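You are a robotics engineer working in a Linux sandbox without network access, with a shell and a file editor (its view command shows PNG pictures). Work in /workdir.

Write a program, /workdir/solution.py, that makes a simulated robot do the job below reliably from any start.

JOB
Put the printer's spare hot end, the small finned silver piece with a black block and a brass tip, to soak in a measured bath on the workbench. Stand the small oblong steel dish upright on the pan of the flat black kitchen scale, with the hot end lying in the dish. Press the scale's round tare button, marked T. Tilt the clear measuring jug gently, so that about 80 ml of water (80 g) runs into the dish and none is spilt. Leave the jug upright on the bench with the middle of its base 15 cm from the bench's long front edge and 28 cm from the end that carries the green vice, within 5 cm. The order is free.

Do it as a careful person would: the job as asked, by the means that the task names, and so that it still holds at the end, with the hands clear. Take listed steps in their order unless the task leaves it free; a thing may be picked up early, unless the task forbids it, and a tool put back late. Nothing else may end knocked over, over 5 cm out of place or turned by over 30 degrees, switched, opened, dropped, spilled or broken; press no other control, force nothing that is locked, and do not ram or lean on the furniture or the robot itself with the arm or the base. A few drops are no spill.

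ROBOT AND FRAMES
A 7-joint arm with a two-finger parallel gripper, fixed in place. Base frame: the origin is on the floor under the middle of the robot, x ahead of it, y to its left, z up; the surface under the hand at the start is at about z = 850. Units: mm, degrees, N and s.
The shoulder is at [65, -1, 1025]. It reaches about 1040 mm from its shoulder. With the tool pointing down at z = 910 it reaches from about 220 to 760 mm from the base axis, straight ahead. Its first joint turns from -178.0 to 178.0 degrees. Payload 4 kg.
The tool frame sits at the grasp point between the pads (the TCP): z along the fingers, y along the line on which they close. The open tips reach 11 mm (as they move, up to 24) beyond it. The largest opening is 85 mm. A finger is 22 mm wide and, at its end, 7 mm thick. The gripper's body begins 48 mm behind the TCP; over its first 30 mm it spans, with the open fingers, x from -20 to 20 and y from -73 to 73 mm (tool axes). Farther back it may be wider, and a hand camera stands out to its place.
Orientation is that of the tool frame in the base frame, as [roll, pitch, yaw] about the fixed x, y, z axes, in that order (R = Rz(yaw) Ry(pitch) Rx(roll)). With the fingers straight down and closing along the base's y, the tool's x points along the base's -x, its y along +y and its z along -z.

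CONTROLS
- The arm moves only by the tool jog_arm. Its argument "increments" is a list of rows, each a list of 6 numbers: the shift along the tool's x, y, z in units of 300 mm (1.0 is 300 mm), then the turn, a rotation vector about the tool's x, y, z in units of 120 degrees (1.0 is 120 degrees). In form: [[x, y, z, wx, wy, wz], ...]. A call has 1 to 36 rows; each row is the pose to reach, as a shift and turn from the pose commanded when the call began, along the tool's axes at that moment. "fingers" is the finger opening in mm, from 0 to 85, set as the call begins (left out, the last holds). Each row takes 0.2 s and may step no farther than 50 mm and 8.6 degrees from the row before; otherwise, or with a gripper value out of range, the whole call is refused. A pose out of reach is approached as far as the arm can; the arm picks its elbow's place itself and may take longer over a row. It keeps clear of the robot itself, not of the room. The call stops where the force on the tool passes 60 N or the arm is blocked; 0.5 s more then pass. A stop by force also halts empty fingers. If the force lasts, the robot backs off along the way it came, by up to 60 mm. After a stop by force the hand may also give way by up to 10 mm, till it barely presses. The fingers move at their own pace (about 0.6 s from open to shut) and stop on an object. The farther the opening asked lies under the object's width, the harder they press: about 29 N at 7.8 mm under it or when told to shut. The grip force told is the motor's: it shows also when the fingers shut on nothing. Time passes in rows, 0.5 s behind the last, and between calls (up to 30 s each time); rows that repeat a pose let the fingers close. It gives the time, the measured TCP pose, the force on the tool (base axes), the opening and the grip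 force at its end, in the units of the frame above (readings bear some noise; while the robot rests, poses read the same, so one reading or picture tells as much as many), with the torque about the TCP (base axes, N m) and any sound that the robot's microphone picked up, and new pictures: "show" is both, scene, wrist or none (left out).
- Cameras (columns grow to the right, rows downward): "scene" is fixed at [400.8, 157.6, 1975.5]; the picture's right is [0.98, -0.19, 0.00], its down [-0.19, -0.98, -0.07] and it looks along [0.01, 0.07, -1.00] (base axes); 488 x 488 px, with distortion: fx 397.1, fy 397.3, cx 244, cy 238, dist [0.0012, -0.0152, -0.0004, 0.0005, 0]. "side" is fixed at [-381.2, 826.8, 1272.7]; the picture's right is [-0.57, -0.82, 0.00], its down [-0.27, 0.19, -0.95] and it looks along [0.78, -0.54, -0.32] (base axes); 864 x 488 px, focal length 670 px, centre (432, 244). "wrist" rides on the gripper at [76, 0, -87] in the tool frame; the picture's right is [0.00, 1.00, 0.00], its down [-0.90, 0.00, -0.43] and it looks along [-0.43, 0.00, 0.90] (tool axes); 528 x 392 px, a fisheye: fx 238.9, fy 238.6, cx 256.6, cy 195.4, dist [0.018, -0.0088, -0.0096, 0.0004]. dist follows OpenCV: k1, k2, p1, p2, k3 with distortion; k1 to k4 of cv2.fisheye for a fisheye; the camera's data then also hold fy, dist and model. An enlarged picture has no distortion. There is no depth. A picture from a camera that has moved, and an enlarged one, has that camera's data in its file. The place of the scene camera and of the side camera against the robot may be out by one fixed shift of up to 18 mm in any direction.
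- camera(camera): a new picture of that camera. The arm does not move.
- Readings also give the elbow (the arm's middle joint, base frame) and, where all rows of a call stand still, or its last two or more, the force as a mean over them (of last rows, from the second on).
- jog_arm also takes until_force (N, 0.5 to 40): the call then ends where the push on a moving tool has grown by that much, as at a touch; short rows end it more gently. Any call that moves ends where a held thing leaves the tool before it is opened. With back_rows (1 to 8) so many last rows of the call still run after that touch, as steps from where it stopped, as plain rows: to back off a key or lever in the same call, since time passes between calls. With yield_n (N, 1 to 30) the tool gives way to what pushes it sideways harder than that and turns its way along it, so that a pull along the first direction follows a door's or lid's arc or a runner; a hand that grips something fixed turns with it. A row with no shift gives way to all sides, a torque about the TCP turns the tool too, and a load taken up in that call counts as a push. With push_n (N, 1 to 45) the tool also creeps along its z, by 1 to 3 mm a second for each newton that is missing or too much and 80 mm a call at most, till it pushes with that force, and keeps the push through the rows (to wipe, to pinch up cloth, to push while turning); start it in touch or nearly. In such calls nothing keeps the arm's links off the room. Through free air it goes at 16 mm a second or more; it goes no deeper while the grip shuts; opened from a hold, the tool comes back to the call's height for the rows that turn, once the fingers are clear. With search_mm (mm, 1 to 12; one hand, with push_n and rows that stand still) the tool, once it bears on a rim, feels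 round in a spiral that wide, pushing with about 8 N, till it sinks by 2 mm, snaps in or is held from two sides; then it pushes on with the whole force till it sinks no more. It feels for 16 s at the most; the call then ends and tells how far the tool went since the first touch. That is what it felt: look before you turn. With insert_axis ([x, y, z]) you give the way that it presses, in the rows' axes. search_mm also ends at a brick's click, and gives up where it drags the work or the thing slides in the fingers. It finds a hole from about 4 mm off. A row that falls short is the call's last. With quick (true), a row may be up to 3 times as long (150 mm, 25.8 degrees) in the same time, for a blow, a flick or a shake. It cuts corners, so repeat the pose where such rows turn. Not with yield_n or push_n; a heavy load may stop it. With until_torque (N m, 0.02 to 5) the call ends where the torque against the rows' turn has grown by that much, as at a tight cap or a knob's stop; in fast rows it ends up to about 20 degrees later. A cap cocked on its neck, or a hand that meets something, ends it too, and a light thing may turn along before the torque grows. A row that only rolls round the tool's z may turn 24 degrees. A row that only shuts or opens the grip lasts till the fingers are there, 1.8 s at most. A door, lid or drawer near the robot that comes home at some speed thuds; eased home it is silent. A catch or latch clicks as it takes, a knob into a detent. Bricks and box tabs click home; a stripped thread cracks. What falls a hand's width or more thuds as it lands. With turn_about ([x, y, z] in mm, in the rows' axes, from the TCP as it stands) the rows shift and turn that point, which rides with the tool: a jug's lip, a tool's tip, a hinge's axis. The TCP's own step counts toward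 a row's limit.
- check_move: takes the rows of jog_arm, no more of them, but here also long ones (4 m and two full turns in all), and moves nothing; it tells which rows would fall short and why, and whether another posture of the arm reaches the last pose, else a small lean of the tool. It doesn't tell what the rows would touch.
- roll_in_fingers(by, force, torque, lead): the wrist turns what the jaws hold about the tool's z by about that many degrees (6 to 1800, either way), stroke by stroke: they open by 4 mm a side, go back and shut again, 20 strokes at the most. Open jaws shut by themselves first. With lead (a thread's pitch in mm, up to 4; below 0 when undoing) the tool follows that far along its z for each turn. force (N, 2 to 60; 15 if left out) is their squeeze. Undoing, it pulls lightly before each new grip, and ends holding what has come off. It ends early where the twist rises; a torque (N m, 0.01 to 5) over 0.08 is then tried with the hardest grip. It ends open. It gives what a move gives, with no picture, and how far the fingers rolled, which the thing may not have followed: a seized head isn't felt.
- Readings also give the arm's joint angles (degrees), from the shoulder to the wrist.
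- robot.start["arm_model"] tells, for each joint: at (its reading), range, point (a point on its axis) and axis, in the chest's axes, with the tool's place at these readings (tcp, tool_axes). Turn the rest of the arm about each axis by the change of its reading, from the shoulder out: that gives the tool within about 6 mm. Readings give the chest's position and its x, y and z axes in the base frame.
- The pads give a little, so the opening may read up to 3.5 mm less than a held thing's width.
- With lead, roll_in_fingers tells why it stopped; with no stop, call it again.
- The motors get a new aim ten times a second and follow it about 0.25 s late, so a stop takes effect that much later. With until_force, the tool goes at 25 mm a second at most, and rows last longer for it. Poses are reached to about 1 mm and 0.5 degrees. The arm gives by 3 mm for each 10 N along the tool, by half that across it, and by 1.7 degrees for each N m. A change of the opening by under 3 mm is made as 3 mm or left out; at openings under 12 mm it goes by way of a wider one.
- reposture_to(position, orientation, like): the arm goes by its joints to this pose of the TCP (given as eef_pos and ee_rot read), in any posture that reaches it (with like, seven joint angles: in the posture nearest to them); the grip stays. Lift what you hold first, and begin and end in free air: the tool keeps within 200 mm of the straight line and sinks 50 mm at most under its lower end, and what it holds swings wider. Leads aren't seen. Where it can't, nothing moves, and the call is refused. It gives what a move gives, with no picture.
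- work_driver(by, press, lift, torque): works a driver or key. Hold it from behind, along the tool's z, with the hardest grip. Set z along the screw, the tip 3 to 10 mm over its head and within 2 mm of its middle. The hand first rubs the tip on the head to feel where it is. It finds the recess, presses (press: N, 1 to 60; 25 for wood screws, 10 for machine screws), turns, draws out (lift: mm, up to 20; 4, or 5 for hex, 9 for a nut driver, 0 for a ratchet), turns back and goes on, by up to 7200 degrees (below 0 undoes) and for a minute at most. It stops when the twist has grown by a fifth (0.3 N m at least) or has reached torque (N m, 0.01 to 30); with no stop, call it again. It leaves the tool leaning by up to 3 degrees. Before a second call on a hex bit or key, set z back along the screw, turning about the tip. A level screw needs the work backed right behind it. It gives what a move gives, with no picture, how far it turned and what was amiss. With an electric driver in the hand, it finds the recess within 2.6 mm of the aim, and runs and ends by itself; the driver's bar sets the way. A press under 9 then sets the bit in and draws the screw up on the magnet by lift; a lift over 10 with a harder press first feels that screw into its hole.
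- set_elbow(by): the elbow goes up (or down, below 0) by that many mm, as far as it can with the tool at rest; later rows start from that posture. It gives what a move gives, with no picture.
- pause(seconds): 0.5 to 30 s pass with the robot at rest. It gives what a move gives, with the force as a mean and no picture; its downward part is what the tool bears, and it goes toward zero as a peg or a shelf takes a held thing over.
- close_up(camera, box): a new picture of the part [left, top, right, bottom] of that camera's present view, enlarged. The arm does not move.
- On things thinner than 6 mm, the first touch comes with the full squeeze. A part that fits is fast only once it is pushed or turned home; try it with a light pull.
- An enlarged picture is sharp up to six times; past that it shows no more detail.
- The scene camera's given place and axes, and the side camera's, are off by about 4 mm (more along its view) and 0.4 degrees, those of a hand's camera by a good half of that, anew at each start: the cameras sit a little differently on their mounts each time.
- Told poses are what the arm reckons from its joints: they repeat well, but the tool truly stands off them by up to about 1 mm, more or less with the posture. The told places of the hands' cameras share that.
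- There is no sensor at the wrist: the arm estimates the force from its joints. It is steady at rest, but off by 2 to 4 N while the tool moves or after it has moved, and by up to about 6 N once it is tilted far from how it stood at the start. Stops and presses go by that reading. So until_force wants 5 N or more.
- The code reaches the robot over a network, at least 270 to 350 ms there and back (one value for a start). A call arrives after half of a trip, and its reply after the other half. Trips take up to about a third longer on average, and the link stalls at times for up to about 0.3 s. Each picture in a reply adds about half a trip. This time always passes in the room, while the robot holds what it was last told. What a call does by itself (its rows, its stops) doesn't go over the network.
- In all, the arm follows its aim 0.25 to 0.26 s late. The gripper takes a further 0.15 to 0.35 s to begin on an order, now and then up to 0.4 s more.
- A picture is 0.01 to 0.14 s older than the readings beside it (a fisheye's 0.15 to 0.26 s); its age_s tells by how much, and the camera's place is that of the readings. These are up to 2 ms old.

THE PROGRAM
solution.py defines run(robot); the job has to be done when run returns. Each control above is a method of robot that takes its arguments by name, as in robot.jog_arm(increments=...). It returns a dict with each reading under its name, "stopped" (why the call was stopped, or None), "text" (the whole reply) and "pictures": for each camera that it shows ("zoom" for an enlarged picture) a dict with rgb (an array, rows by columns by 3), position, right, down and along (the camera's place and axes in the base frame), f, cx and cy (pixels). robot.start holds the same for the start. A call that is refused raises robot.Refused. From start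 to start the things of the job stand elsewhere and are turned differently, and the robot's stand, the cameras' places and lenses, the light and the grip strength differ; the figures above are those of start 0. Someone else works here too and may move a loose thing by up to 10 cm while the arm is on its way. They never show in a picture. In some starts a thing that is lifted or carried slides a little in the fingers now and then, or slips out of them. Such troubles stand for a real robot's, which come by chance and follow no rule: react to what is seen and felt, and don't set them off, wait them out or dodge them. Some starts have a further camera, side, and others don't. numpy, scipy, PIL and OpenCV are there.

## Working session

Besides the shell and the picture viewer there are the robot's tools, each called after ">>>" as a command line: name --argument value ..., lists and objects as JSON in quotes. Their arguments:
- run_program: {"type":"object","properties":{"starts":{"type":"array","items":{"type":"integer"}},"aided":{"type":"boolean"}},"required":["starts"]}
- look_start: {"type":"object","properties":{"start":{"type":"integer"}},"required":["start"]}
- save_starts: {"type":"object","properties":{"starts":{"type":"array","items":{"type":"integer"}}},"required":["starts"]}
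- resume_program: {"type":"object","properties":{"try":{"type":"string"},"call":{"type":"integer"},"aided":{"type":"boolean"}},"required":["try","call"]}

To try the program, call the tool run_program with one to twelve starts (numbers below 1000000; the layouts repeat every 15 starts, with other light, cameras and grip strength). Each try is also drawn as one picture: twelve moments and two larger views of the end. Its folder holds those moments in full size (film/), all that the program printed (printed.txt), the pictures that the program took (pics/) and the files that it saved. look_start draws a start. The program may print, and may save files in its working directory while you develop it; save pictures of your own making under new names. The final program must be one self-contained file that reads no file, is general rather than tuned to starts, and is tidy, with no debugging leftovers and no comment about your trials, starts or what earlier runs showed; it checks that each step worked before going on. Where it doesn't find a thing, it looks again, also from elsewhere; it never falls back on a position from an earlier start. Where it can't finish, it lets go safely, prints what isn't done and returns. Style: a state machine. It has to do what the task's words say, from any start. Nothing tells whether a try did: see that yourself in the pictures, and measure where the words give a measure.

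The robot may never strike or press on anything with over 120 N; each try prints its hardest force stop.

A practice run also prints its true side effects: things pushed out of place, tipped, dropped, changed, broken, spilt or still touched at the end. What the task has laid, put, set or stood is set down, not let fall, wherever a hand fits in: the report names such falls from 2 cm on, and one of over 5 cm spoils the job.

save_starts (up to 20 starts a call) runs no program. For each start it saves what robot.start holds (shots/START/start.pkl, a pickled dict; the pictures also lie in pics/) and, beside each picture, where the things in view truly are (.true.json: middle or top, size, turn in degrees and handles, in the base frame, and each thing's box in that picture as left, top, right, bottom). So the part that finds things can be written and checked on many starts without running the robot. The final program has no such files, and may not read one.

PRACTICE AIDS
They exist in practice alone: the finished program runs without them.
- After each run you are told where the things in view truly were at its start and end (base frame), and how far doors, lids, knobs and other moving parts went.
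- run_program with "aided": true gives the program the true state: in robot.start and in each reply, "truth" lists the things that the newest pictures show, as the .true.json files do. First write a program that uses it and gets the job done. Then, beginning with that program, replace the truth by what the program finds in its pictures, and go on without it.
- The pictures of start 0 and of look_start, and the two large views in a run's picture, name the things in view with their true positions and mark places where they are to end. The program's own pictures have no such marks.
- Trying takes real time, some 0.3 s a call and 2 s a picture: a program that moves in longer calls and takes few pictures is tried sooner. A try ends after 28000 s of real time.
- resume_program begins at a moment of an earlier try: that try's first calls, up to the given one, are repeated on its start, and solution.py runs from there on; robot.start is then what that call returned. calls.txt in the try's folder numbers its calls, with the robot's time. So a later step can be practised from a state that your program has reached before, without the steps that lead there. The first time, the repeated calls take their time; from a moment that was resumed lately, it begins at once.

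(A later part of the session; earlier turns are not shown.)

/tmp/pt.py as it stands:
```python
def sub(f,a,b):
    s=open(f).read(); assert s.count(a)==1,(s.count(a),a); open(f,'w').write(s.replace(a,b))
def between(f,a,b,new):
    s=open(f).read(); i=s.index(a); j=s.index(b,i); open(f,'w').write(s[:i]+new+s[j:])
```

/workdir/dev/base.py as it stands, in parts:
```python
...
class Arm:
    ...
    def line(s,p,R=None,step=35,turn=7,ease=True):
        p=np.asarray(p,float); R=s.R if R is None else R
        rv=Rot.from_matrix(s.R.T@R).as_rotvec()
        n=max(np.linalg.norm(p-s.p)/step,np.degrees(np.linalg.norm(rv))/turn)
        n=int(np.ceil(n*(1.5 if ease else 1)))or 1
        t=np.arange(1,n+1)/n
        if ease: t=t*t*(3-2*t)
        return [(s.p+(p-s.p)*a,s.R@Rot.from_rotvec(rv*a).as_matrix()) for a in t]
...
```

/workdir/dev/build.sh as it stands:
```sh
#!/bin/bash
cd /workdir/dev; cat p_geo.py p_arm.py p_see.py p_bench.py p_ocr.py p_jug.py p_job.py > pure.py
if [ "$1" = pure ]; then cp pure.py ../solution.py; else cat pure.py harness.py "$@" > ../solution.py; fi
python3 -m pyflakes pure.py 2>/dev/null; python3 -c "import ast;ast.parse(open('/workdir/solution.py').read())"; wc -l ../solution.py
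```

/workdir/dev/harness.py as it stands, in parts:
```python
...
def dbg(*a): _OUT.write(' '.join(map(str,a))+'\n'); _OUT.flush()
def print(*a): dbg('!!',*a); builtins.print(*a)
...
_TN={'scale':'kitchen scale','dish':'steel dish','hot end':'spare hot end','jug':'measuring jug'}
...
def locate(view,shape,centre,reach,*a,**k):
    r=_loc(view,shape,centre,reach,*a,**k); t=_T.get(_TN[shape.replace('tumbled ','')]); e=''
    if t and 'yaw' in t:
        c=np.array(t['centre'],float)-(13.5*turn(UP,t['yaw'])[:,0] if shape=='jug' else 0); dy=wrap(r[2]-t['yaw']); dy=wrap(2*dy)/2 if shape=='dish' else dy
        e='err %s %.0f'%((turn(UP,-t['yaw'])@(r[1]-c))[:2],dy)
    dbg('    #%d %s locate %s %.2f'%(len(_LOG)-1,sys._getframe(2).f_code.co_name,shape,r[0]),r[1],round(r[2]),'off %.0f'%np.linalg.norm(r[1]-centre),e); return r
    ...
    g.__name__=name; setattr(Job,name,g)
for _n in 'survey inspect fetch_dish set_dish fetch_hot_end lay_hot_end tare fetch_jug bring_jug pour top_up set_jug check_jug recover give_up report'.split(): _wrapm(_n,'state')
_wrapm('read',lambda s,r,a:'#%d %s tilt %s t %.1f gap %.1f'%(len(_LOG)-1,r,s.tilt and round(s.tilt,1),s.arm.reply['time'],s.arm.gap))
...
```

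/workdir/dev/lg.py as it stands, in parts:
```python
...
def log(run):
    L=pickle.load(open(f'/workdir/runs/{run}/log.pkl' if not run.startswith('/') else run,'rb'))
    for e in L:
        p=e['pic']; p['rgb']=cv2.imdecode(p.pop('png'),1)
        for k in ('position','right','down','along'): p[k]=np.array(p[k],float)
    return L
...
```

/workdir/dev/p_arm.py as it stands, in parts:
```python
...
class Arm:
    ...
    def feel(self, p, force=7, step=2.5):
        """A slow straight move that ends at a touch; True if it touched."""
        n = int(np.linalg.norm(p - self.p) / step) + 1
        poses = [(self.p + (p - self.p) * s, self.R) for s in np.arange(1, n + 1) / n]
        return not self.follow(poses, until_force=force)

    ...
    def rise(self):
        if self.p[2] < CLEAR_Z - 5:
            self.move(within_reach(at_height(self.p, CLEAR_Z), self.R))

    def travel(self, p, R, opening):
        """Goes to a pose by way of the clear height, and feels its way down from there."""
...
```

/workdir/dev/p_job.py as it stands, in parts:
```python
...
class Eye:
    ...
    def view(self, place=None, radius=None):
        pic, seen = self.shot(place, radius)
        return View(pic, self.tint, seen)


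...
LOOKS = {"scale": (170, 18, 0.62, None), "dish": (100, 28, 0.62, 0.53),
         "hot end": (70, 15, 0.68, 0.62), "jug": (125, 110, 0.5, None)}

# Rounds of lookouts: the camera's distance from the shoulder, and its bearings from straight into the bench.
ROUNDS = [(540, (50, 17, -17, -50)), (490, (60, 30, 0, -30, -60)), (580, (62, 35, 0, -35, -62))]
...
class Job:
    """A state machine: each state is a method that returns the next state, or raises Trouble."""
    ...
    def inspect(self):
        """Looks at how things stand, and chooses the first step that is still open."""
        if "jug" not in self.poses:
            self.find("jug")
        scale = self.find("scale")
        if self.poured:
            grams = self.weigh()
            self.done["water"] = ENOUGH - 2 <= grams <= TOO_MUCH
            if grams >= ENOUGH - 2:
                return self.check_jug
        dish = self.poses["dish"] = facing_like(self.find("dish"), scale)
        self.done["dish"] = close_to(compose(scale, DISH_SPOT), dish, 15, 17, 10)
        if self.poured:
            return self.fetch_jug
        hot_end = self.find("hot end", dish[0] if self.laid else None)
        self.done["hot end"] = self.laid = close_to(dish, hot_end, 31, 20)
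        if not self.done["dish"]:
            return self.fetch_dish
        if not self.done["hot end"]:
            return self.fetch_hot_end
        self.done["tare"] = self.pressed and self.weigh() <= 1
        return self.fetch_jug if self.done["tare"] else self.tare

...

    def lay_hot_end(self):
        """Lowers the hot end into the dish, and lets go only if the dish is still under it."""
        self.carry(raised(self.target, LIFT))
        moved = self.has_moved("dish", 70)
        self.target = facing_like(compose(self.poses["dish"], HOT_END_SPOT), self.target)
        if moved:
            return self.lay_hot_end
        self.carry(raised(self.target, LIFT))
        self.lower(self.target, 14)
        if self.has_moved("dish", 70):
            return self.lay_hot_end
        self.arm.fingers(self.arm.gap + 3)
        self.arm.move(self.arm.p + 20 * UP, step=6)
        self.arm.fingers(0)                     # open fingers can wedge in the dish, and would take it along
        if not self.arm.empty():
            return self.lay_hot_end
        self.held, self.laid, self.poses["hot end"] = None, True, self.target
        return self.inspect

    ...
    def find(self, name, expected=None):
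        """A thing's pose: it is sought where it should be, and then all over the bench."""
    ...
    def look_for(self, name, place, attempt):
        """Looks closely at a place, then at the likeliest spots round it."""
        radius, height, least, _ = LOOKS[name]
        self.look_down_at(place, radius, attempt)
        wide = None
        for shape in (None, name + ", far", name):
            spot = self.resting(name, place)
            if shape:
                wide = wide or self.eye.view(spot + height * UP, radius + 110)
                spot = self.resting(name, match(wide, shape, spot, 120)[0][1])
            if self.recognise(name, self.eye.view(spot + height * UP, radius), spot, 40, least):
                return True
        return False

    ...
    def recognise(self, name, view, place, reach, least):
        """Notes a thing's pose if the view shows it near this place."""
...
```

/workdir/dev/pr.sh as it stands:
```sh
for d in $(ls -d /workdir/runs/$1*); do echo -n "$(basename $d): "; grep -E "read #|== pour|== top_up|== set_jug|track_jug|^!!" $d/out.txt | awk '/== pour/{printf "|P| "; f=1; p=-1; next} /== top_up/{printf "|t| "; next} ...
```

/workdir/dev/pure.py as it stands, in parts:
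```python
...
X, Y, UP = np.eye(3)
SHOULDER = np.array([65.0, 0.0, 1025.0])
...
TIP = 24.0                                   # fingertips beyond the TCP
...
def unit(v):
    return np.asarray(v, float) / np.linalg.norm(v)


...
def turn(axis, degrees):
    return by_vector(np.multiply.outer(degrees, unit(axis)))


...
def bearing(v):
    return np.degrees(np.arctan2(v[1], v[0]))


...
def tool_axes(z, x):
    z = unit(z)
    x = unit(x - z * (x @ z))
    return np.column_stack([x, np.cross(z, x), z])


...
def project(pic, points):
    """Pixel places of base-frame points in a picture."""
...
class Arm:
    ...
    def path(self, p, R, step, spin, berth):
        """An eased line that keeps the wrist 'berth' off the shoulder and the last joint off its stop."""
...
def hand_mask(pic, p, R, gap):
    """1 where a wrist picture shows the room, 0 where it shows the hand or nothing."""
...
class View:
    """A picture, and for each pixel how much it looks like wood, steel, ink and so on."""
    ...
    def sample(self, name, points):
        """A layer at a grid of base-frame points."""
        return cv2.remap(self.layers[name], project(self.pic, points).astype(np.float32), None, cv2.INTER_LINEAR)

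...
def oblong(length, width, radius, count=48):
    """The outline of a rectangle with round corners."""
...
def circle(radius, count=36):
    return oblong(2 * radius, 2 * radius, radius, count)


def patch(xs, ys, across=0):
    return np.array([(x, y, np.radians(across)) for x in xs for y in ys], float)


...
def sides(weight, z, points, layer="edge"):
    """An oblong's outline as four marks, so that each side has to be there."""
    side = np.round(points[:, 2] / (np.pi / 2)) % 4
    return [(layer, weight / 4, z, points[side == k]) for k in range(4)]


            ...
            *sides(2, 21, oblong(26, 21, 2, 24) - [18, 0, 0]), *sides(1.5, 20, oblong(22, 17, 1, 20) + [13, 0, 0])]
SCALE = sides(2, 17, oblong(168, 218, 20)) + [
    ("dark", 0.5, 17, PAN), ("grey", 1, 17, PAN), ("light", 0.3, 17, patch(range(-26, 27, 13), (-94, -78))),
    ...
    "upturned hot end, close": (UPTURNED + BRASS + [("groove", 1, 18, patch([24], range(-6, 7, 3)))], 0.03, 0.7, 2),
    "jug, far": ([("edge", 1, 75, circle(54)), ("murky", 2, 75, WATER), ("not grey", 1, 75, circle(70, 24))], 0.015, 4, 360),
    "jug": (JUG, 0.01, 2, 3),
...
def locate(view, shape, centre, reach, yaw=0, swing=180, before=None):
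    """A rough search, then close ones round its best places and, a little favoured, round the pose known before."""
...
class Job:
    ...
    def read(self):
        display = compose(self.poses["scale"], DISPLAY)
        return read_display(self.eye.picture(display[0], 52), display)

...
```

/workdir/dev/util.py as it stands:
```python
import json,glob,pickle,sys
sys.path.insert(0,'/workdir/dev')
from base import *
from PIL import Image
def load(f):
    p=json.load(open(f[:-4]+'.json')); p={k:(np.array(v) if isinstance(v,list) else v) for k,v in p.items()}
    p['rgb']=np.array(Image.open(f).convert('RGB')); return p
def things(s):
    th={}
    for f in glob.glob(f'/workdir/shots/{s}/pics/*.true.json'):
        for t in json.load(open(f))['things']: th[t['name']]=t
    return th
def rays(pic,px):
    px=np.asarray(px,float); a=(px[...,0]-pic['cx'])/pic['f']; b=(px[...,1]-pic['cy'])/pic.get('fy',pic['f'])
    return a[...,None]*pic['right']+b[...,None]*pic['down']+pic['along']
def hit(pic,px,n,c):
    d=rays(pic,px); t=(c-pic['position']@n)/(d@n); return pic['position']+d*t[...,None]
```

View /workdir/dev/m0.png

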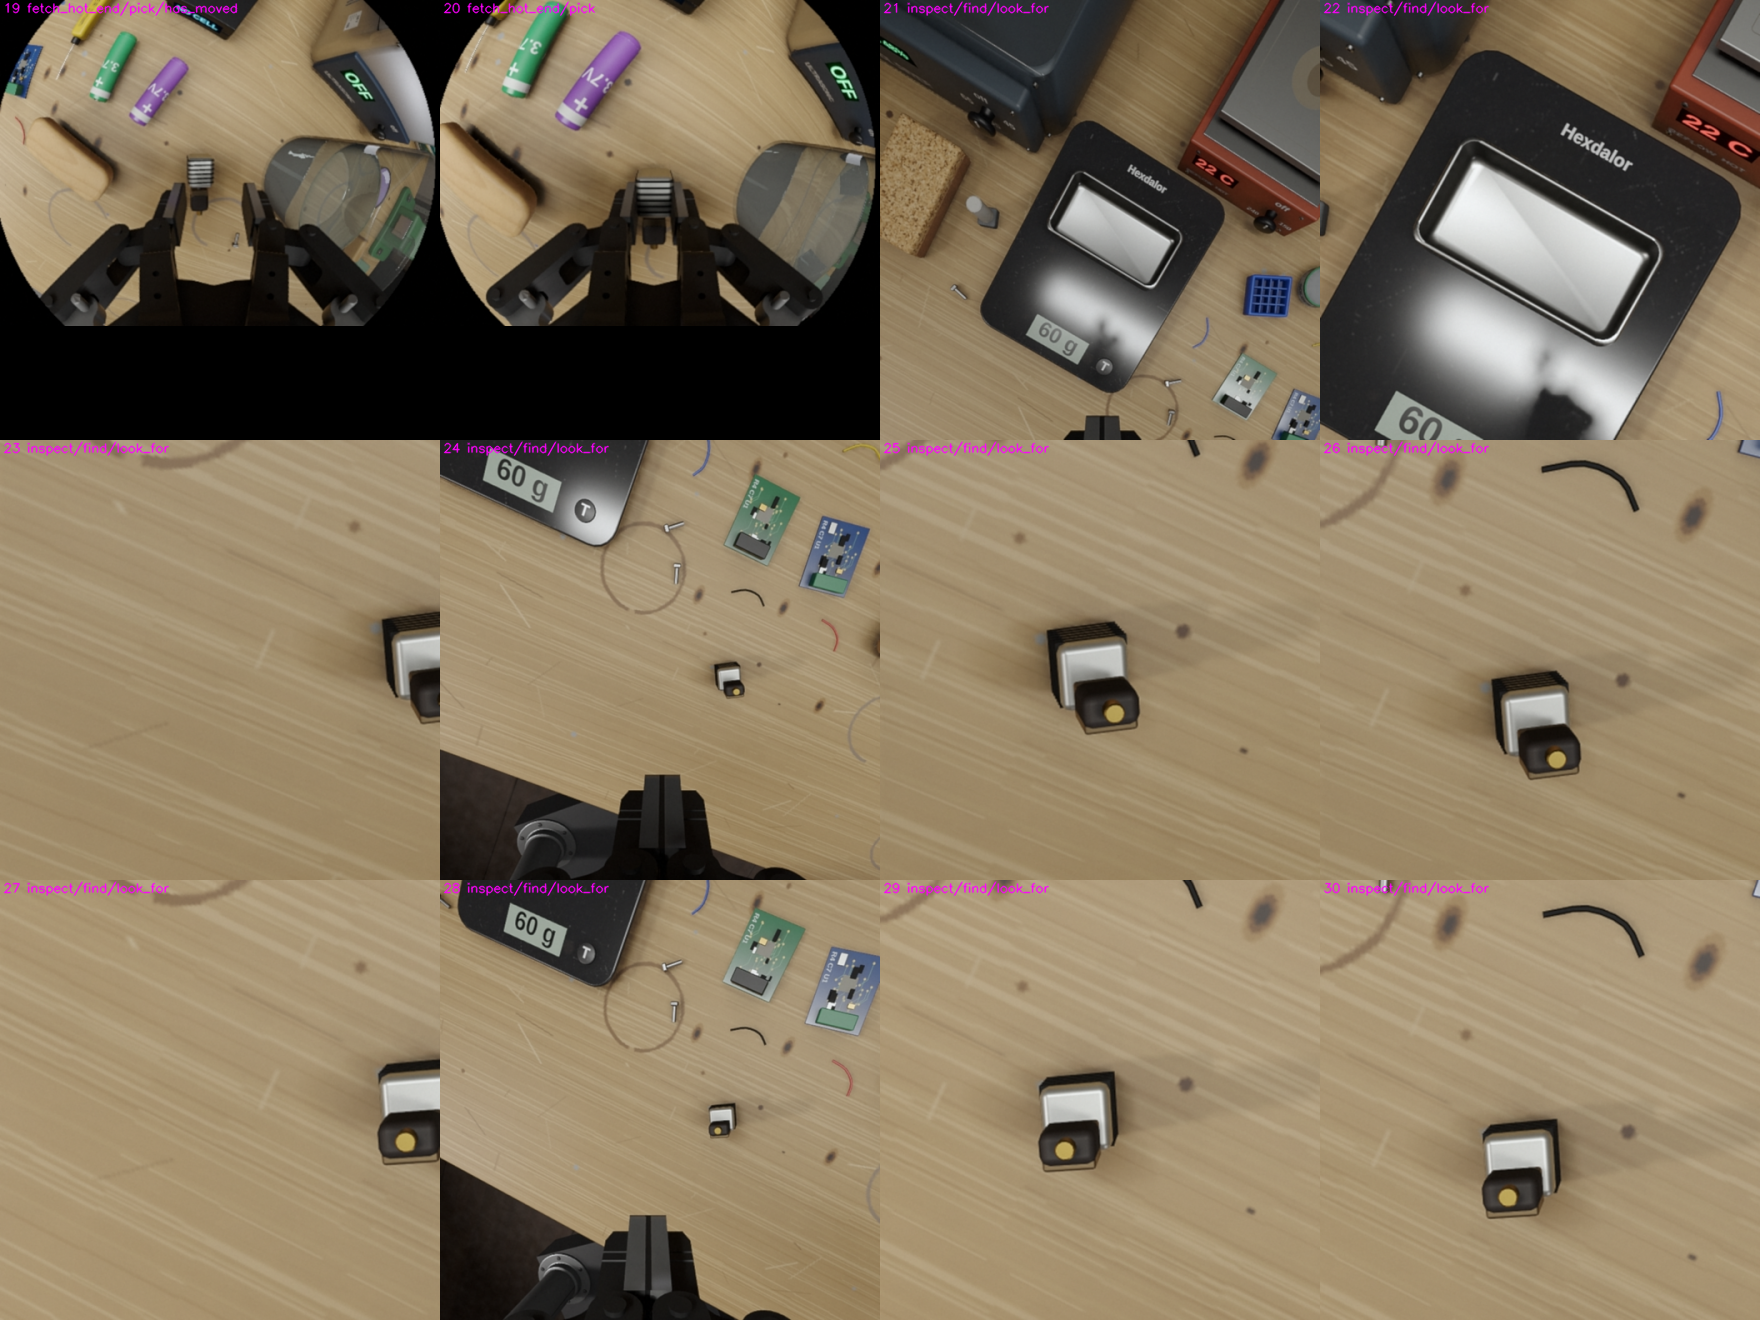

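```bash
cd /workdir/dev; cat > t32.py <<'E'
from lg import *
exec(open('pure.py').read())
L=log('043_start73')
c=np.array([274,348,850.]); Q=turn(UP,-105)
rows=[]
for i in (25,29,33,47):
    e=L[i]; row=[]
    for z in (28,55,62):
        xs=np.arange(-30,30,0.15); P=c+z*UP+xs[:,None,None]*Q[:,0]+xs[None,:,None]*Q[:,1]
        r=cv2.remap(e['pic']['rgb'],project(e['pic'],P).astype(np.float32),None,cv2.INTER_LINEAR)
        for k in range(-20,21,10):
            a=int((k+30)/0.15); cv2.line(r,(a,0),(a,399),(255,0,0),1); cv2.line(r,(0,a),(399,a),(255,0,0),1)
        row.append(r)
    rows.append(np.vstack(row))
cv2.imwrite('m0.png',np.hstack(rows)[...,::-1])
E
python3 t32.py
```

```text
(no output)
```

View /workdir/dev/m0.png

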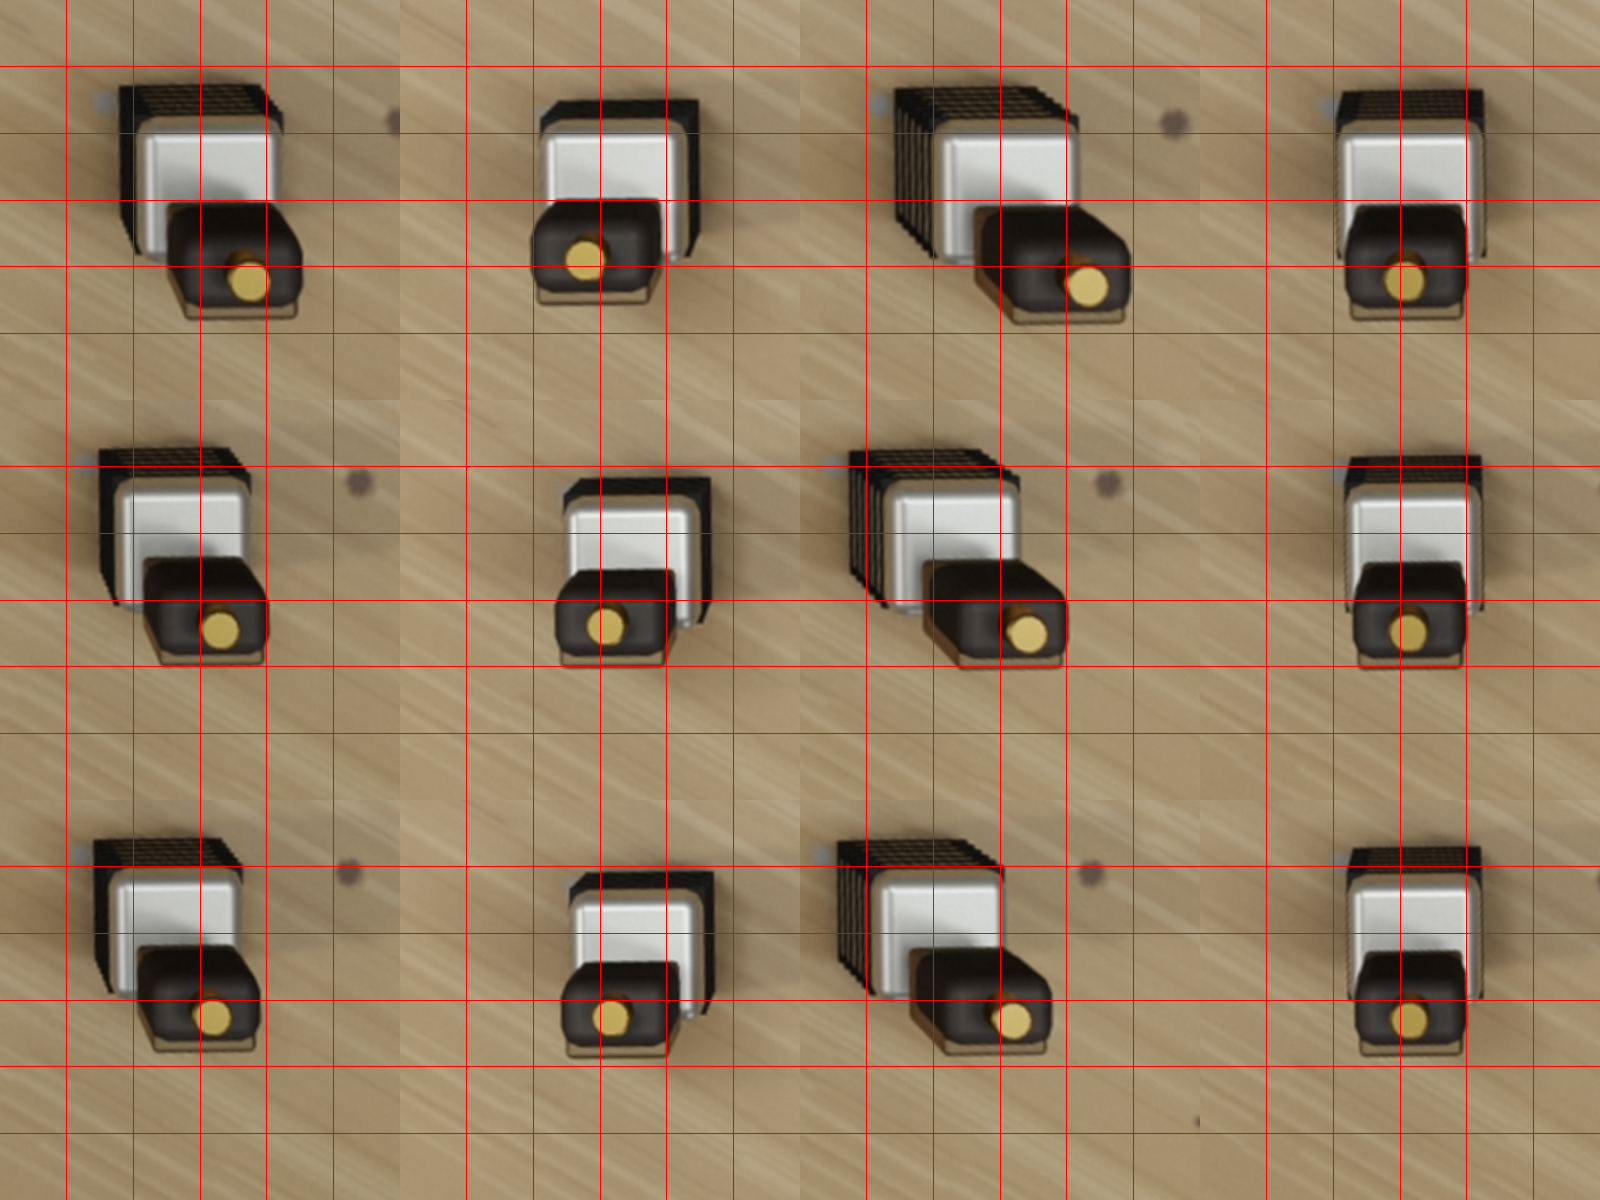

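```bash
cd /workdir/dev; cat > /tmp/patch7.py <<'E'
exec(open('/tmp/pt.py').read())
S='p_see.py'
sub(S,'SCALE = sides(2, 17','''NOZZLE = patch((3, 5), (-1, 1))
STANDING = [("light", 0.7, 62, NOZZLE), ("not grey", 0.7, 62, NOZZLE), ("edge", 1, 62, circle(2.8, 8) + [4, 0, 0]),
            ("dark", 1.5, 55, oblong(10, 13, 3, 12) + [3.5, 0, 0]), ("grey", 1, 28, patch((-8, -6), (-6, 0, 6))),
            ("edge", 1, 0, oblong(22, 22, 1, 24)), *sides(2, 28, oblong(60, 60, 12, 24), "wood")]
SCALE = sides(2, 17''')
sub(S,'''    "jug, far":''','''    "standing hot end": (STANDING, 0.08, 1.2, 12),
    "standing hot end, close": (STANDING, 0.08, 0.7, 3),
    "jug, far":''')
E
python3 /tmp/patch7.py; ./build.sh >/dev/null; cat > t33.py <<'E'
from lg import *
import re,glob,os
from multiprocessing import Pool
exec(open('pure.py').read())
rng=np.random.default_rng(0)
def one(r):
    L=log(r); out=[]; seen=set()
    for m in re.finditer(r'#(\d+) look_for locate hot end ([\d.]+) \[\s*([-\d.]+)\s+([-\d.]+)\s+([-\d.]+)',open('../runs/'+r+'/out.txt').read()):
        e=L[int(m[1])]; place=np.array([float(m[3]),float(m[4]),850])
        true=r=='043_start73' and np.linalg.norm(place[:2]-[274,348])<40
        key=(int(place[0]//25),int(place[1]//25),int(m[1]) if true and int(m[1])<130 else 0)
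        if key in seen: continue
        seen.add(key)
        for var in range(3 if true else 1):
            pic=dict(e['pic']); rgb=pic['rgb'].astype(np.float32)
            if var==1: rgb=cv2.GaussianBlur(rgb,(0,0),3)+rng.normal(0,5,rgb.shape)
            if var==2: rgb=255*(rgb/255)**0.7
            pic['rgb']=rgb.clip(0,255).astype(np.uint8)
            v=View(pic,e['tint']*(0.7 if var==2 else 1),hand_mask(pic,e['p'],e['R'],e['gap']))
            s,p,y=locate(v,'standing hot end',place,40)
            out.append((true,round(s,2),r,int(m[1]),var,p[:2].round().tolist(),round(y)))
    return out
if __name__=='__main__':
    rs=['043_start73']+[d[8:] for d in sorted(glob.glob('../runs/04[13]_start*')) if os.path.exists(d+'/log.pkl') and '043_start73' not in d]
    with Pool(2) as p: R=sum(p.map(one,rs,1),[])
    for r in R:
        if r[0]: print(r[1:])
    print(len(R)); 
    for r in sorted((r for r in R if not r[0]),reverse=True)[:12]: print(r)
E
time python3 t33.py
```

```text
(0.56, '043_start73', 23, 0, [276.0, 348.0], -105)
(0.57, '043_start73', 23, 1, [276.0, 348.0], -102)
(0.52, '043_start73', 23, 2, [276.0, 348.0], -105)
(0.82, '043_start73', 25, 0, [276.0, 348.0], -102)
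(0.81, '043_start73', 25, 1, [276.0, 349.0], -102)
(0.75, '043_start73', 25, 2, [276.0, 348.0], -102)
(0.81, '043_start73', 26, 0, [276.0, 349.0], -102)
(0.81, '043_start73', 26, 1, [276.0, 349.0], -102)
(0.75, '043_start73', 26, 2, [276.0, 348.0], -102)
(0.75, '043_start73', 27, 0, [275.0, 348.0], -96)
(0.74, '043_start73', 27, 1, [276.0, 349.0], -99)
(0.68, '043_start73', 27, 2, [275.0, 348.0], -96)
(0.81, '043_start73', 29, 0, [275.0, 348.0], -105)
(0.8, '043_start73', 29, 1, [275.0, 348.0], -105)
(0.74, '043_start73', 29, 2, [275.0, 348.0], -105)
(0.81, '043_start73', 30, 0, [276.0, 348.0], -108)
(0.8, '043_start73', 30, 1, [276.0, 348.0], -108)
(0.74, '043_start73', 30, 2, [276.0, 348.0], -105)
(0.5, '043_start73', 31, 0, [277.0, 348.0], -102)
(0.51, '043_start73', 31, 1, [277.0, 348.0], -102)
(0.48, '043_start73', 31, 2, [275.0, 348.0], -102)
(0.78, '043_start73', 33, 0, [277.0, 347.0], -105)
(0.79, '043_start73', 33, 1, [277.0, 347.0], -102)
(0.71, '043_start73', 33, 2, [277.0, 347.0], -105)
(0.84, '043_start73', 45, 0, [275.0, 349.0], -105)
(0.81, '043_start73', 45, 1, [275.0, 348.0], -105)
(0.77, '043_start73', 45, 2, [275.0, 349.0], -105)
(0.84, '043_start73', 47, 0, [276.0, 347.0], -108)
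(0.81, '043_start73', 47, 1, [275.0, 348.0], -105)
(0.77, '043_start73', 47, 2, [276.0, 347.0], -105)
(0.85, '043_start73', 48, 0, [276.0, 347.0], -108)
(0.81, '043_start73', 48, 1, [275.0, 348.0], -105)
(0.77, '043_start73', 48, 2, [276.0, 347.0], -105)
(0.78, '043_start73', 49, 0, [275.0, 349.0], -105)
(0.78, '043_start73', 49, 1, [275.0, 349.0], -108)
(0.74, '043_start73', 49, 2, [275.0, 349.0], -105)
(0.79, '043_start73', 51, 0, [276.0, 349.0], -105)
(0.79, '043_start73', 51, 1, [276.0, 349.0], -108)
(0.74, '043_start73', 51, 2, [276.0, 349.0], -105)
(0.79, '043_start73', 52, 0, [276.0, 349.0], -105)
(0.78, '043_start73', 52, 1, [274.0, 349.0], -105)
(0.74, '043_start73', 52, 2, [276.0, 349.0], -105)
(0.56, '043_start73', 97, 0, [276.0, 347.0], -108)
(0.56, '043_start73', 97, 1, [275.0, 348.0], -102)
(0.52, '043_start73', 97, 2, [276.0, 348.0], -105)
(0.81, '043_start73', 99, 0, [276.0, 348.0], -102)
(0.8, '043_start73', 99, 1, [276.0, 349.0], -102)
(0.75, '043_start73', 99, 2, [276.0, 348.0], -102)
(0.81, '043_start73', 100, 0, [276.0, 348.0], -102)
(0.81, '043_start73', 100, 1, [276.0, 349.0], -102)
(0.74, '043_start73', 100, 2, [276.0, 348.0], -102)
(0.74, '043_start73', 101, 0, [275.0, 349.0], -96)
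(0.74, '043_start73', 101, 1, [275.0, 349.0], -99)
(0.68, '043_start73', 101, 2, [275.0, 349.0], -96)
(0.81, '043_start73', 103, 0, [275.0, 348.0], -105)
(0.8, '043_start73', 103, 1, [275.0, 348.0], -105)
(0.75, '043_start73', 103, 2, [275.0, 348.0], -105)
(0.82, '043_start73', 104, 0, [275.0, 348.0], -108)
(0.81, '043_start73', 104, 1, [275.0, 348.0], -105)
(0.75, '043_start73', 104, 2, [275.0, 348.0], -105)
(0.49, '043_start73', 105, 0, [273.0, 346.0], -135)
(0.48, '043_start73', 105, 1, [277.0, 347.0], -18)
(0.48, '043_start73', 105, 2, [276.0, 348.0], -105)
(0.78, '043_start73', 107, 0, [277.0, 348.0], -102)
(0.79, '043_start73', 107, 1, [277.0, 348.0], -102)
(0.71, '043_start73', 107, 2, [277.0, 347.0], -105)
(0.82, '043_start73', 147, 0, [276.0, 349.0], -108)
(0.78, '043_start73', 147, 1, [275.0, 348.0], -105)
(0.75, '043_start73', 147, 2, [276.0, 349.0], -105)
(0.82, '043_start73', 151, 0, [275.0, 348.0], -105)
(0.78, '043_start73', 151, 1, [275.0, 348.0], -105)
(0.77, '043_start73', 151, 2, [275.0, 349.0], -105)
(0.56, '043_start73', 169, 0, [276.0, 347.0], -108)
(0.56, '043_start73', 169, 1, [276.0, 347.0], -108)
(0.52, '043_start73', 169, 2, [276.0, 347.0], -108)
(0.74, '043_start73', 173, 0, [275.0, 349.0], -99)
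(0.74, '043_start73', 173, 1, [275.0, 349.0], -99)
(0.68, '043_start73', 173, 2, [275.0, 349.0], -96)
210
(False, 0.6, '041_start58', 37, 0, [277.0, 317.0], 12)
(False, 0.58, '043_start72', 34, 0, [422.0, 70.0], -117)
(False, 0.58, '041_start58', 30, 0, [286.0, 305.0], 12)
(False, 0.57, '041_start64', 13, 0, [628.0, 218.0], 75)
(False, 0.57, '041_start54', 30, 0, [169.0, 416.0], -48)
(False, 0.56, '043_start58', 13, 0, [568.0, 224.0], -105)
(False, 0.56, '041_start58', 35, 0, [275.0, 317.0], 12)
(np.False_, 0.55, '043_start73', 13, 0, [557.0, 211.0], -102)
(False, 0.55, '043_start72', 28, 0, [398.0, 140.0], 81)
(False, 0.55, '043_start71', 13, 0, [546.0, 242.0], 141)
(False, 0.55, '041_start58', 13, 0, [558.0, 208.0], -105)
(False, 0.55, '041_start57', 13, 0, [523.0, 263.0], -96)
real	1m7.834s
user	1m49.327s
sys	0m2.760s
```

```bash
cd /workdir/dev; cat > /tmp/patch8.py <<'E'
exec(open('/tmp/pt.py').read())
J='p_job.py'
sub(J,'''        hot_end = self.find("hot end", dish[0] if self.laid else None)
''','''        hot_end = self.find("hot end", dish[0] if self.laid else None)
        if ON_END in self.poses:
            return self.topple
''')
sub(J,'''    def lay_hot_end(self):''','''    def topple(self):
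        """Gently tips over a hot end that has dropped and landed on end, towards clear bench."""
        place, axes = self.poses.pop(ON_END)
        ways = [turn(UP, angle) @ axes[:, 0] for angle in (0, 90, 180, 270)]
        strips = place + np.array(ways)[:, None] * np.linspace(25, 65, 9)[:, None]
        way = ways[self.sights[ON_END].sample("wood", strips).mean(axis=1).argmax()]
        touch, outward = place + (45 + TIP) * UP, max(ways, key=(place - SHOULDER).dot)
        self.arm.travel(touch - 34 * way, tool_axes(-UP, outward), opening=0)
        self.arm.feel(touch + 18 * way)
        self.poses["hot end"], self.laid = (place + 42 * way, turn(UP, bearing(way))), False
        return self.inspect

    def lay_hot_end(self):''')
sub(J,'''            if self.recognise(name, self.eye.view(spot + height * UP, radius), spot, 40, least):
                return True
''','''            view = self.eye.view(spot + height * UP, radius)
            if self.recognise(name, view, spot, 40, least):
                return True
            if name == "hot end" and name in self.poses and self.recognise(ON_END, view, spot, 40, 0.62):
                return True
''')
sub(J,'''# Rounds of lookouts''','''ON_END = "standing hot end"

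# Rounds of lookouts''')
sub(J,'''(125, 110, 0.5, None)}

ON_END''','''(125, 110, 0.5, None)}
ON_END''')
sub('harness.py',"t=_T.get(_TN[shape.replace('tumbled ','')])","t=_T.get(_TN[shape.replace('standing ','')])")
sub('harness.py',"fetch_hot_end lay_hot_end","fetch_hot_end topple lay_hot_end")
E
python3 /tmp/patch8.py; ./build.sh; cat build.sh; sed -n 55,80p ../runs/043_start73/calls.txt; cat mkstate.py e_st.py
```

```text
1355 ../solution.py
#!/bin/bash
cd /workdir/dev; cat p_geo.py p_arm.py p_see.py p_bench.py p_ocr.py p_jug.py p_job.py > pure.py
if [ "$1" = pure ]; then cp pure.py ../solution.py; else cat pure.py harness.py "$@" > ../solution.py; fi
python3 -m pyflakes pure.py 2>/dev/null; python3 -c "import ast;ast.parse(open('/workdir/solution.py').read())"; wc -l ../solution.py
55 141.6 s jog_arm
56 143.1 s jog_arm
57 145.0 s jog_arm
58 146.7 s jog_arm
59 149.7 s jog_arm
60 151.6 s jog_arm
61 154.3 s jog_arm
62 155.5 s set_elbow
63 155.9 s close_up
64 158.4 s jog_arm
65 158.8 s close_up
66 162.0 s jog_arm
67 162.3 s close_up
68 164.2 s close_up
69 165.3 s close_up
70 167.1 s close_up
71 169.6 s jog_arm
72 170.0 s close_up
73 171.4 s close_up
74 172.6 s close_up
75 174.8 s close_up
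76 177.8 s jog_arm
77 179.0 s set_elbow
78 179.3 s close_up
79 180.9 s close_up
80 181.8 s close_up
# usage: mkstate.py run  -> writes st_<run>.py with the Job state at the first pour, prints the call number
from lg import *
import re
r=sys.argv[1]; L=log(r); T=open('../runs/%s/out.txt'%r).read(); i=T.index('== pour'); pre=T[:i]
rim,shift,gap=eval(re.findall(r'track_jug (\(.*\))',pre)[-1].replace('array','np.array'))
m=re.search(r'read #(\d+) \S+ tilt (\S+) t (\S+)',T[i:]); e=L[int(m[1])]; t=float(re.search(r't=(\d+)',T[i:])[1])
calls=[l.split() for l in open('../runs/%s/calls.txt'%r)]; c=[int(c[0]) for c in calls if float(c[1])<=float(m[3])+0.01][-1]
goal=re.search(r'goal \[(.*)\]',T)[1].split()
open('st_%s.py'%r,'w').write('\nST=%r\n'%dict(poses={k:(v[0].tolist(),v[1].tolist()) for k,v in e['poses'].items()},tint=list(map(float,e['tint'])),rim=rim.tolist(),shift=shift.tolist(),gap=gap,tilt=float(m[2]),goal=list(map(float,goal))))
print(r,'call',c,calls[c-1])

def restore(robot):
    j=Job(robot); _J[0]=j; j.poses={k:(np.array(a),np.array(b)) for k,(a,b) in ST['poses'].items()}; j.eye.tint=np.array(ST['tint'])
    j.rim=np.array(ST['rim']); j.first_rim=RIM_GRIPS[0]; j.rim_shift=np.array(ST['shift']); j.rim_gap=ST['gap']; j.grip=rim_grip(*j.rim); j.held='jug'; j.tilt=ST['tilt']
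    j.jug_place=np.array(ST['goal']); j.inward=unit([1,1,0]); j.front=j.jug_place@j.inward-150; j.laid=j.pressed=True
    for k in('dish','hot end','tare'): j.done[k]=True
    return j
def zoom(j,cam,place,half):
    pic=j.lens[cam]; c=project(pic,place).astype(int)
    return picture_in(j.robot.close_up(camera=cam,box=[int(c[0]-half),int(c[1]-half),int(c[0]+half),int(c[1]+half)]))
def aftermath(j):
    j.straighten_jug(); p,R=j.hand(); s=j.poses['scale']
    j.arm.move(p+s[1]@[130,-170,0],step=25,berth=250); zoom(j,'scene',point_of(s,[30,0,18]),40); _LOG[-1]['tag']+=' AFTER'
def trace(j,note=''):
    r=picture_in(j.robot.camera(camera='wrist')); t=_T['measuring jug']; dbg('TRUE',note,t['centre'],t['yaw'],t['tilt'],t['handles'],t['foot_top_z'])
def mkpose(lx,ly=0,gap=12):
    def pouring_pose(dish,tilt,swing):
        axes = turn(UP, -swing) @ turn(Y, -tilt)
        forward, _, height = axes @ (LIP - HEEL)
        x=max(lx, np.interp(tilt,[20,33],[90+forward,lx]) if tilt>20 else 90+forward)
        heel=x-forward; a=np.radians(tilt+3)
        z=max(12+np.interp(tilt, [22, 35, 65, 90], [18, 0, 0, 45]), 28+gap/np.sin(a)-(heel-57.5)/np.tan(a))
        return compose(dish, ([x,ly,z+height] - axes @ LIP, axes))
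    return pouring_pose
```

```bash
cd /workdir/dev; cat > e28.py <<'E'

FORCE=None
class Stop(BaseException): pass
def _stop(self): self.arm.rise(); return None
_stop.__name__='tare'; Job.tare=_stop
def run(robot):
    try:
        j=Job(robot); _J[0]=j; L=73
        j.inward=unit([1,1,0]); j.jug_place=np.array([608,-56,850.]); j.front=j.jug_place@j.inward-150
        j.eye.tint=np.array(TINT)
        j.poses={'jug':(np.array([676,200,850.]),turn(UP,-45)),'scale':(np.array([230,629,850.]),turn(UP,-45)),'dish':(np.array([250,650,868.]),turn(UP,-45)),'hot end':(np.array([212,372,894.]),turn(UP,-100))}
        j.survey=j.inspect
        if FORCE is not None:
            s0=View.sample
            def sample(self,name,pts):
                r=s0(self,name,pts)
                if r.shape==(4,9): dbg('wood',r.mean(axis=1)*100); r[FORCE]+=5
                return r
            View.sample=sample
        j.run()
    except Exception: dbg(traceback.format_exc()); raise
    finally: pickle.dump(_LOG,open('log.pkl','wb'))
E
python3 - <<'E'
from lg import *
L=log('043_start73'); open('e28.py','a').write('TINT=%r\n'%[float(x) for x in L[25]['tint']])
E
echo FORCE=1 > /tmp/f.py; ./build.sh e28.py /tmp/f.py
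```

```text
1379 ../solution.py
```

>>> resume_program --try "043_start73" --call 60 --aided true

```text
start 73: the program ran to its end; ended at 261 s after 50 calls; force stops 0; side effects: none; picture: runs/044_start73/film.png
truly, at the start (base frame, mm): spare hot end middle [562.0, 232.0, 861.0], turned -105.0 degrees; steel dish middle [466.0, 121.0, 864.0], turned 171.0 degrees; kitchen scale tare button middle [206.0, 529.0, 869.0], slid to -0.0 (shut 0.0, open 2.0); measuring jug middle [686.0, 191.0, 922.0], turned -45.0 degrees; workbench top [403.0, 347.0, 850.0], turned -135.0 degrees; kitchen scale pan top [241.0, 641.0, 868.0], turned -45.0 degrees; nail brush middle [452.0, 297.0, 867.0], turned -53.0 degrees; printed gear middle [672.0, 71.0, 854.0], turned -135.0 degrees; purple battery cell middle [549.0, 327.0, 859.0], turned -142.0 degrees; red wire end middle [381.0, 347.0, 851.0], turned -75.0 degrees; green battery cell middle [514.0, 362.0, 859.0], turned -130.0 degrees; felt applicator middle [764.0, 57.0, 872.0], turned -125.0 degrees; blue circuit board middle [399.0, 414.0, 858.0], turned -125.0 degrees; sponge middle [781.0, -28.0, 866.0]; solder wire dispenser middle [494.0, 419.0, 858.0], turned -132.0 degrees; bath dial middle [788.0, 236.0, 887.0], turned to 0.0 degrees (shut 0.0, open 120.0)
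truly, at the end (base frame, mm): spare hot end middle [245.0, 652.0, 883.0], turned 134.0 degrees; steel dish middle [248.0, 649.0, 882.0], turned -45.0 degrees; kitchen scale tare button middle [206.0, 529.0, 869.0], slid to -0.0 (shut 0.0, open 2.0); measuring jug middle [692.0, 189.0, 922.0], turned -46.0 degrees; workbench top [403.0, 347.0, 850.0], turned -135.0 degrees; kitchen scale pan top [241.0, 641.0, 868.0], turned -45.0 degrees; kitchen scale middle [228.0, 629.0, 859.0], turned -45.0 degrees; small bolt middle [273.0, 492.0, 854.0], turned -5.0 degrees; blue wire end middle [315.0, 535.0, 851.0], turned -120.0 degrees; small bolt middle [261.0, 455.0, 854.0], turned -115.0 degrees; hot plate dial middle [388.0, 623.0, 880.0], turned to 0.0 degrees (shut 0.0, open 220.0); paste dabber middle [132.0, 702.0, 875.0], turned -115.0 degrees; green circuit board middle [346.0, 467.0, 858.0], turned -135.0 degrees; half printed block middle [385.0, 555.0, 858.0], turned -108.0 degrees; dryer dial middle [159.0, 767.0, 892.0], turned to 0.0 degrees (shut 0.0, open 270.0); cordless soldering iron middle [545.0, 559.0, 1029.0], turned -135.0 degrees
truly, parts that move: kitchen scale tare button slides from 0 (shut) to 2 (open) mm: -0 at the start, -0 to -0 on the way, -0 at the end; bath dial turns from 0 (shut) to 120 (open) degrees: 0 at the start, 0 to 0 on the way, 0 at the end; soldering dial turns from 0 (shut) to 220 (open) degrees: 0 at the start, 0 to 0 on the way, 0 at the end; dryer dial turns from 0 (shut) to 270 (open) degrees: 0 at the start, 0 to 0 on the way, 0 at the end; hot plate dial turns from 0 (shut) to 220 (open) degrees: 0 at the start, 0 to 0 on the way, 0 at the end; sprung charger contact slides from 0 (shut) to 5 (open) mm: -0 at the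 start, -0 to -0 on the way, -0 at the end
```

```bash
cd /workdir/dev; cut -c1-150 ../runs/044_start73/out.txt; python3 summ.py 043; bash pr.sh 043 | cut -c1-300
```

```text
== inspect t=152 cpu=1 [ 207.7  378.2 1075.1] gap 0.0 q [ 34.  10. -32.  93.  -4.  71.  50.]
    #1 look_for locate scale 0.94 [230. 629. 850.] -45 off 0 err [1.4 1.4] 0
    #2 look_for locate dish 0.98 [251. 650. 868.] -45 off 1 err [1.4 2.8] 0
    #3 look_for locate hot end 0.34 [254.8 350.2 850. ] 165 off 48 err [  2.8 -19.1] -90
    #3 look_for locate standing hot end 0.31 [253.7 356.2 850. ] -9 off 45 err [ -2.7 -21.7] 96
    #5 look_for locate hot end 0.44 [279.3 361.4 850. ] 77 off 18 err [-14.3   1.7] -178
    #5 look_for locate standing hot end 0.83 [276.  347.4 850. ] -102 off 3 err [0.1 2.1] 3
== topple t=162 cpu=6 [ 219.8  390.3 1156.9] gap 0.0 q [ 50.  13. -23.  73.   5.  91.  -4.]
wood [100. 100. 100. 100.]
== inspect t=181 cpu=6 [293.3 343.6 919.8] gap 0.0 q [ 40.  24. -21. 103.  10.  55.  12.]
    #6 look_for locate scale 0.95 [230. 629. 850.] -45 off 0 err [1.4 1.4] 0
    #7 look_for locate dish 0.99 [251. 650. 868.] -45 off 0 err [1.4 2.8] 0
    #8 look_for locate hot end 0.87 [327.1 333.4 850. ] -13 off 11 err [2.9 1. ] -1
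== fetch_hot_end t=195 cpu=9 [ 327.1  350.5 1152.7] gap 0.0 q [ 39.  13. -18.  74.   4.  87.  -3.]
    choose_grip room 213[-16.   0.  33.][   0.    0. -100.]
    #9 has_moved locate hot end 0.92 [326.4 332.  850. ] -14 off 2 err [ 2.5 -0.5] -2
    pinch gap 22.0
    #10 fetch_hot_end locate hot end 0.89 [324.4 332.9 850. ] -15 off 2 err [ 0.4 -0. ] -1
== lay_hot_end t=219 cpu=11 [311.  336.3 926.9] gap 22.0 q [ 47.  23.  -8. 102.   4.  56. -70.]
    #11 has_moved locate dish 0.87 [249. 648. 868.] -46 off 3 err [1.4 0. ] -1
    lower early 1.1 gap 22.0
    #12 has_moved locate dish 0.79 [249. 649. 868.] -45 off 1 err [0.7 0.7] 0
== inspect t=247 cpu=13 [255.3 642.3 925.4] gap 0.0 q [ 64.  61. -37.  34.  32.  90.  50.]
    #13 look_for locate scale 0.94 [230. 629. 850.] -45 off 0 err [1.4 1.4] 0
    #14 look_for locate dish 0.98 [250. 650. 868.] -45 off 1 err [0.7 2.1] 0
    #15 look_for locate hot end 0.99 [248.3 654.4 872. ] 131 off 5 err [-0.6 -4.1] -3
043_start25 S.d!.dD.hH.T.jBPttJ.c | sc 0.87 di 0.26 0.65 0.62 he 0.82 0.88 0.82 jug 0.68 0.25 front 0.71 | onset ['44.0'] max 46.6 None 2 g 78 early ['4.6', '1.0', '2.0']
       !! fetch dish: the fingers met something on their way down to the dish
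043_start54 S.dD.hH.T.jBPttJ.c | sc 0.78 di 0.85 0.66 0.62 he 0.85 0.98 0.86 jug 0.78 0.34 front 0.72 | onset ['37.5'] max 41.7 None 2 g 79 early ['0.0', '1.6', '4.9']
043_start55 S.dD!.dD.hH.T.jBPttJ.c | sc 0.86 di 0.41 0.66 0.62 he 0.87 0.96 0.85 jug 0.73 0.30 front 0.62 | onset ['47.5'] max 49.8 None 2 g 77 early ['0.1', '2.1', '2.1']
       !! set dish: the hand did not get where it was sent (stopped in row 4: the held thing left the tool; the commanded pose is now the measured one)
043_start58 S.dD.hH.T.jBPtJ.c | sc 0.85 di 0.82 0.67 0.59 he 0.86 1.00 0.80 jug 0.77 0.23 front 0.88 | onset ['36.2'] max 38.7 None 1 g 77 early ['0.3', '1.0', '4.9']
043_start63 S.dD.hH.T.jBPttJ.c | sc 0.81 di 0.87 0.56 0.58 he 0.81 1.00 0.91 jug 0.73 0.42 front 0.69 | onset ['40.7'] max 44.9 None 1 g 78 early ['0.9', '-1.1', '1.1']
043_start67 S.dD.hH.T.jBPttJ.c | sc 0.88 di 0.84 0.65 0.61 he 0.86 0.89 0.78 jug 0.69 0.28 front 0.84 | onset ['39.9'] max 42.7 None 2 g 78 early ['0.3', '-1.6', '2.1']
043_start68 S.dD.hH.T.jBPttJ.c | sc 0.84 di 0.85 0.75 0.62 he 0.84 0.92 0.73 jug 0.77 0.33 front 0.72 | onset ['42.1'] max 45.4 None 2 g 79 early ['-0.4', '2.1', '4.5']
043_start69 S.dD.hH.T.jBPttJ.c | sc 0.83 di 0.84 0.67 0.63 he 0.84 0.96 0.85 jug 0.74 0.27 front 0.66 | onset ['41.7'] max 46.1 None 2 g 78 early ['-0.5', '-0.2', '4.0']
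043_start70 S.dD!.dD.hH.T.jBPtJ.c | sc 0.87 di 0.82 0.66 0.59 he 0.85 0.96 0.81 jug 0.73 0.29 front 0.74 | onset ['35.3'] max 37.3 None 2 g 80 early ['0.2', '6.4', '3.0']
       !! set dish: the hand did not get where it was sent (stopped in row 30: the held thing left the tool; the commanded pose is now the measured one)
043_start71 S.dD.hH.T.jB!.jBPttJ.c | sc 0.85 di 0.83 0.81 0.65 he 0.83 0.96 0.83 jug 0.75 0.47 front 0.72 | onset ['48.0'] max 50.9 None 4 g 83 early ['-0.2', '-0.5', '3.2']
       !! bring jug: the jug has slid too far in the fingers
043_start72 S.dD.h!.hH!.h!.hH.T.jB!.jBPtJ.c | sc 0.87 di 0.83 0.67 0.59 he 0.33 0.61 0.42 jug 0.57 0.14 front 0.88 | onset ['37.5'] max 40.0 None 3 g 76 early ['-0.2', '3.8', '2.3']
       !! fetch hot end: the hot end does not sit between the fingers as it should
       !! lay hot end: the hand did not get where it was sent (stopped in row 5: the held thing left the tool; the commanded pose is now the measured one)
       !! fetch hot end: the hot end is not where I last saw it
       !! bring jug: the jug has slid too far in the fingers
043_start73 S.dD.hH!.!.!.!.!.!.!.!.!.!.!.!.!.!.X | sc 0.89 di 0.85 0.82 0.64 he 0.32 0.95 0.82 jug 0.81 - front - | onset [] max 0 None 0 g - early ['7.8']
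       !! lay hot end: the hand did not get where it was sent (stopped in row 12: the held thing left the tool; the commanded pose is now the measured one)
       !! inspect: I do not find the hot end
       !! inspect: I do not find the hot end
       !! inspect: I do not find the hot end
       !! inspect: I do not find the hot end
       !! inspect: I do not find the hot end
       !! inspect: I do not find the hot end
       !! inspect: I do not find the hot end
       !! inspect: I do not find the hot end
       !! inspect: I do not find the hot end
       !! inspect: I do not find the hot end
       !! inspect: I do not find the hot end
       !! inspect: I do not find the hot end
       !! inspect: I do not find the hot end
       !! inspect: I do not find the hot end
       !! Not done: the hot end is not lying in the dish; the scale is not tared; the dish does not hold about 80 g of water; the jug is not standing at its 
043_start25: |P| ~ ~ 7@44.0 23@46.2 |t| 65@38.5 . 78@46.6 |t| . . |J| None@None 78@None . ! 
043_start54: |P| 2@37.5 17@40.0 |t| 64@33.2 74@33.2 . 75@41.1 76@41.4 78@41.7 |t| 79@31.7 . |J| None@None 79@None . ! 
043_start55: |P| 6@47.5 26@49.8 |t| 73@41.4 . . 76@49.7 |t| 77@39.7 . |J| None@None 77@None . ! 
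043_start58: |P| 3@36.2 19@38.7 |t| 77@31.9 . |J| . . ! 
043_start63: |P| ~ 3@40.7 20@43.2 |t| 73@35.9 . 74@43.8 . . 76@44.9 |t| 78@34.9 . |J| None@None 78@None . ! 
043_start67: |P| ~ ~ 8@39.9 24@42.1 |t| 64@34.6 65@34.6 78@42.7 |t| . . |J| None@None 78@None . ! 
043_start68: |P| 3@42.1 21@44.6 |t| 71@37.1 . ~ 72@43.0 . . . . 73@45.1 77@45.4 |t| 79@35.4 . |J| None@None 79@None . ! 
043_start69: |P| ~ ~ ~ 2@41.7 14@44.2 |t| 59@37.4 71@37.4 . . 72@45.8 76@46.1 |t| 78@36.1 . |J| None@None 78@None . ! 
043_start70: |P| 9@35.3 20@37.3 |t| 80@30.8 . |J| None@None 80@None . ! 
043_start71: |P| 7@48.0 27@50.2 |t| 71@41.8 . . . 74@50.6 None@50.9 80@50.9 |t| 83@40.9 . |J| None@None 83@None . ! 
043_start72: |P| ~ ~ ~ ~ 3@37.5 17@40.0 |t| 76@33.2 . |J| None@None 76@None . ! 
043_start73: 
```

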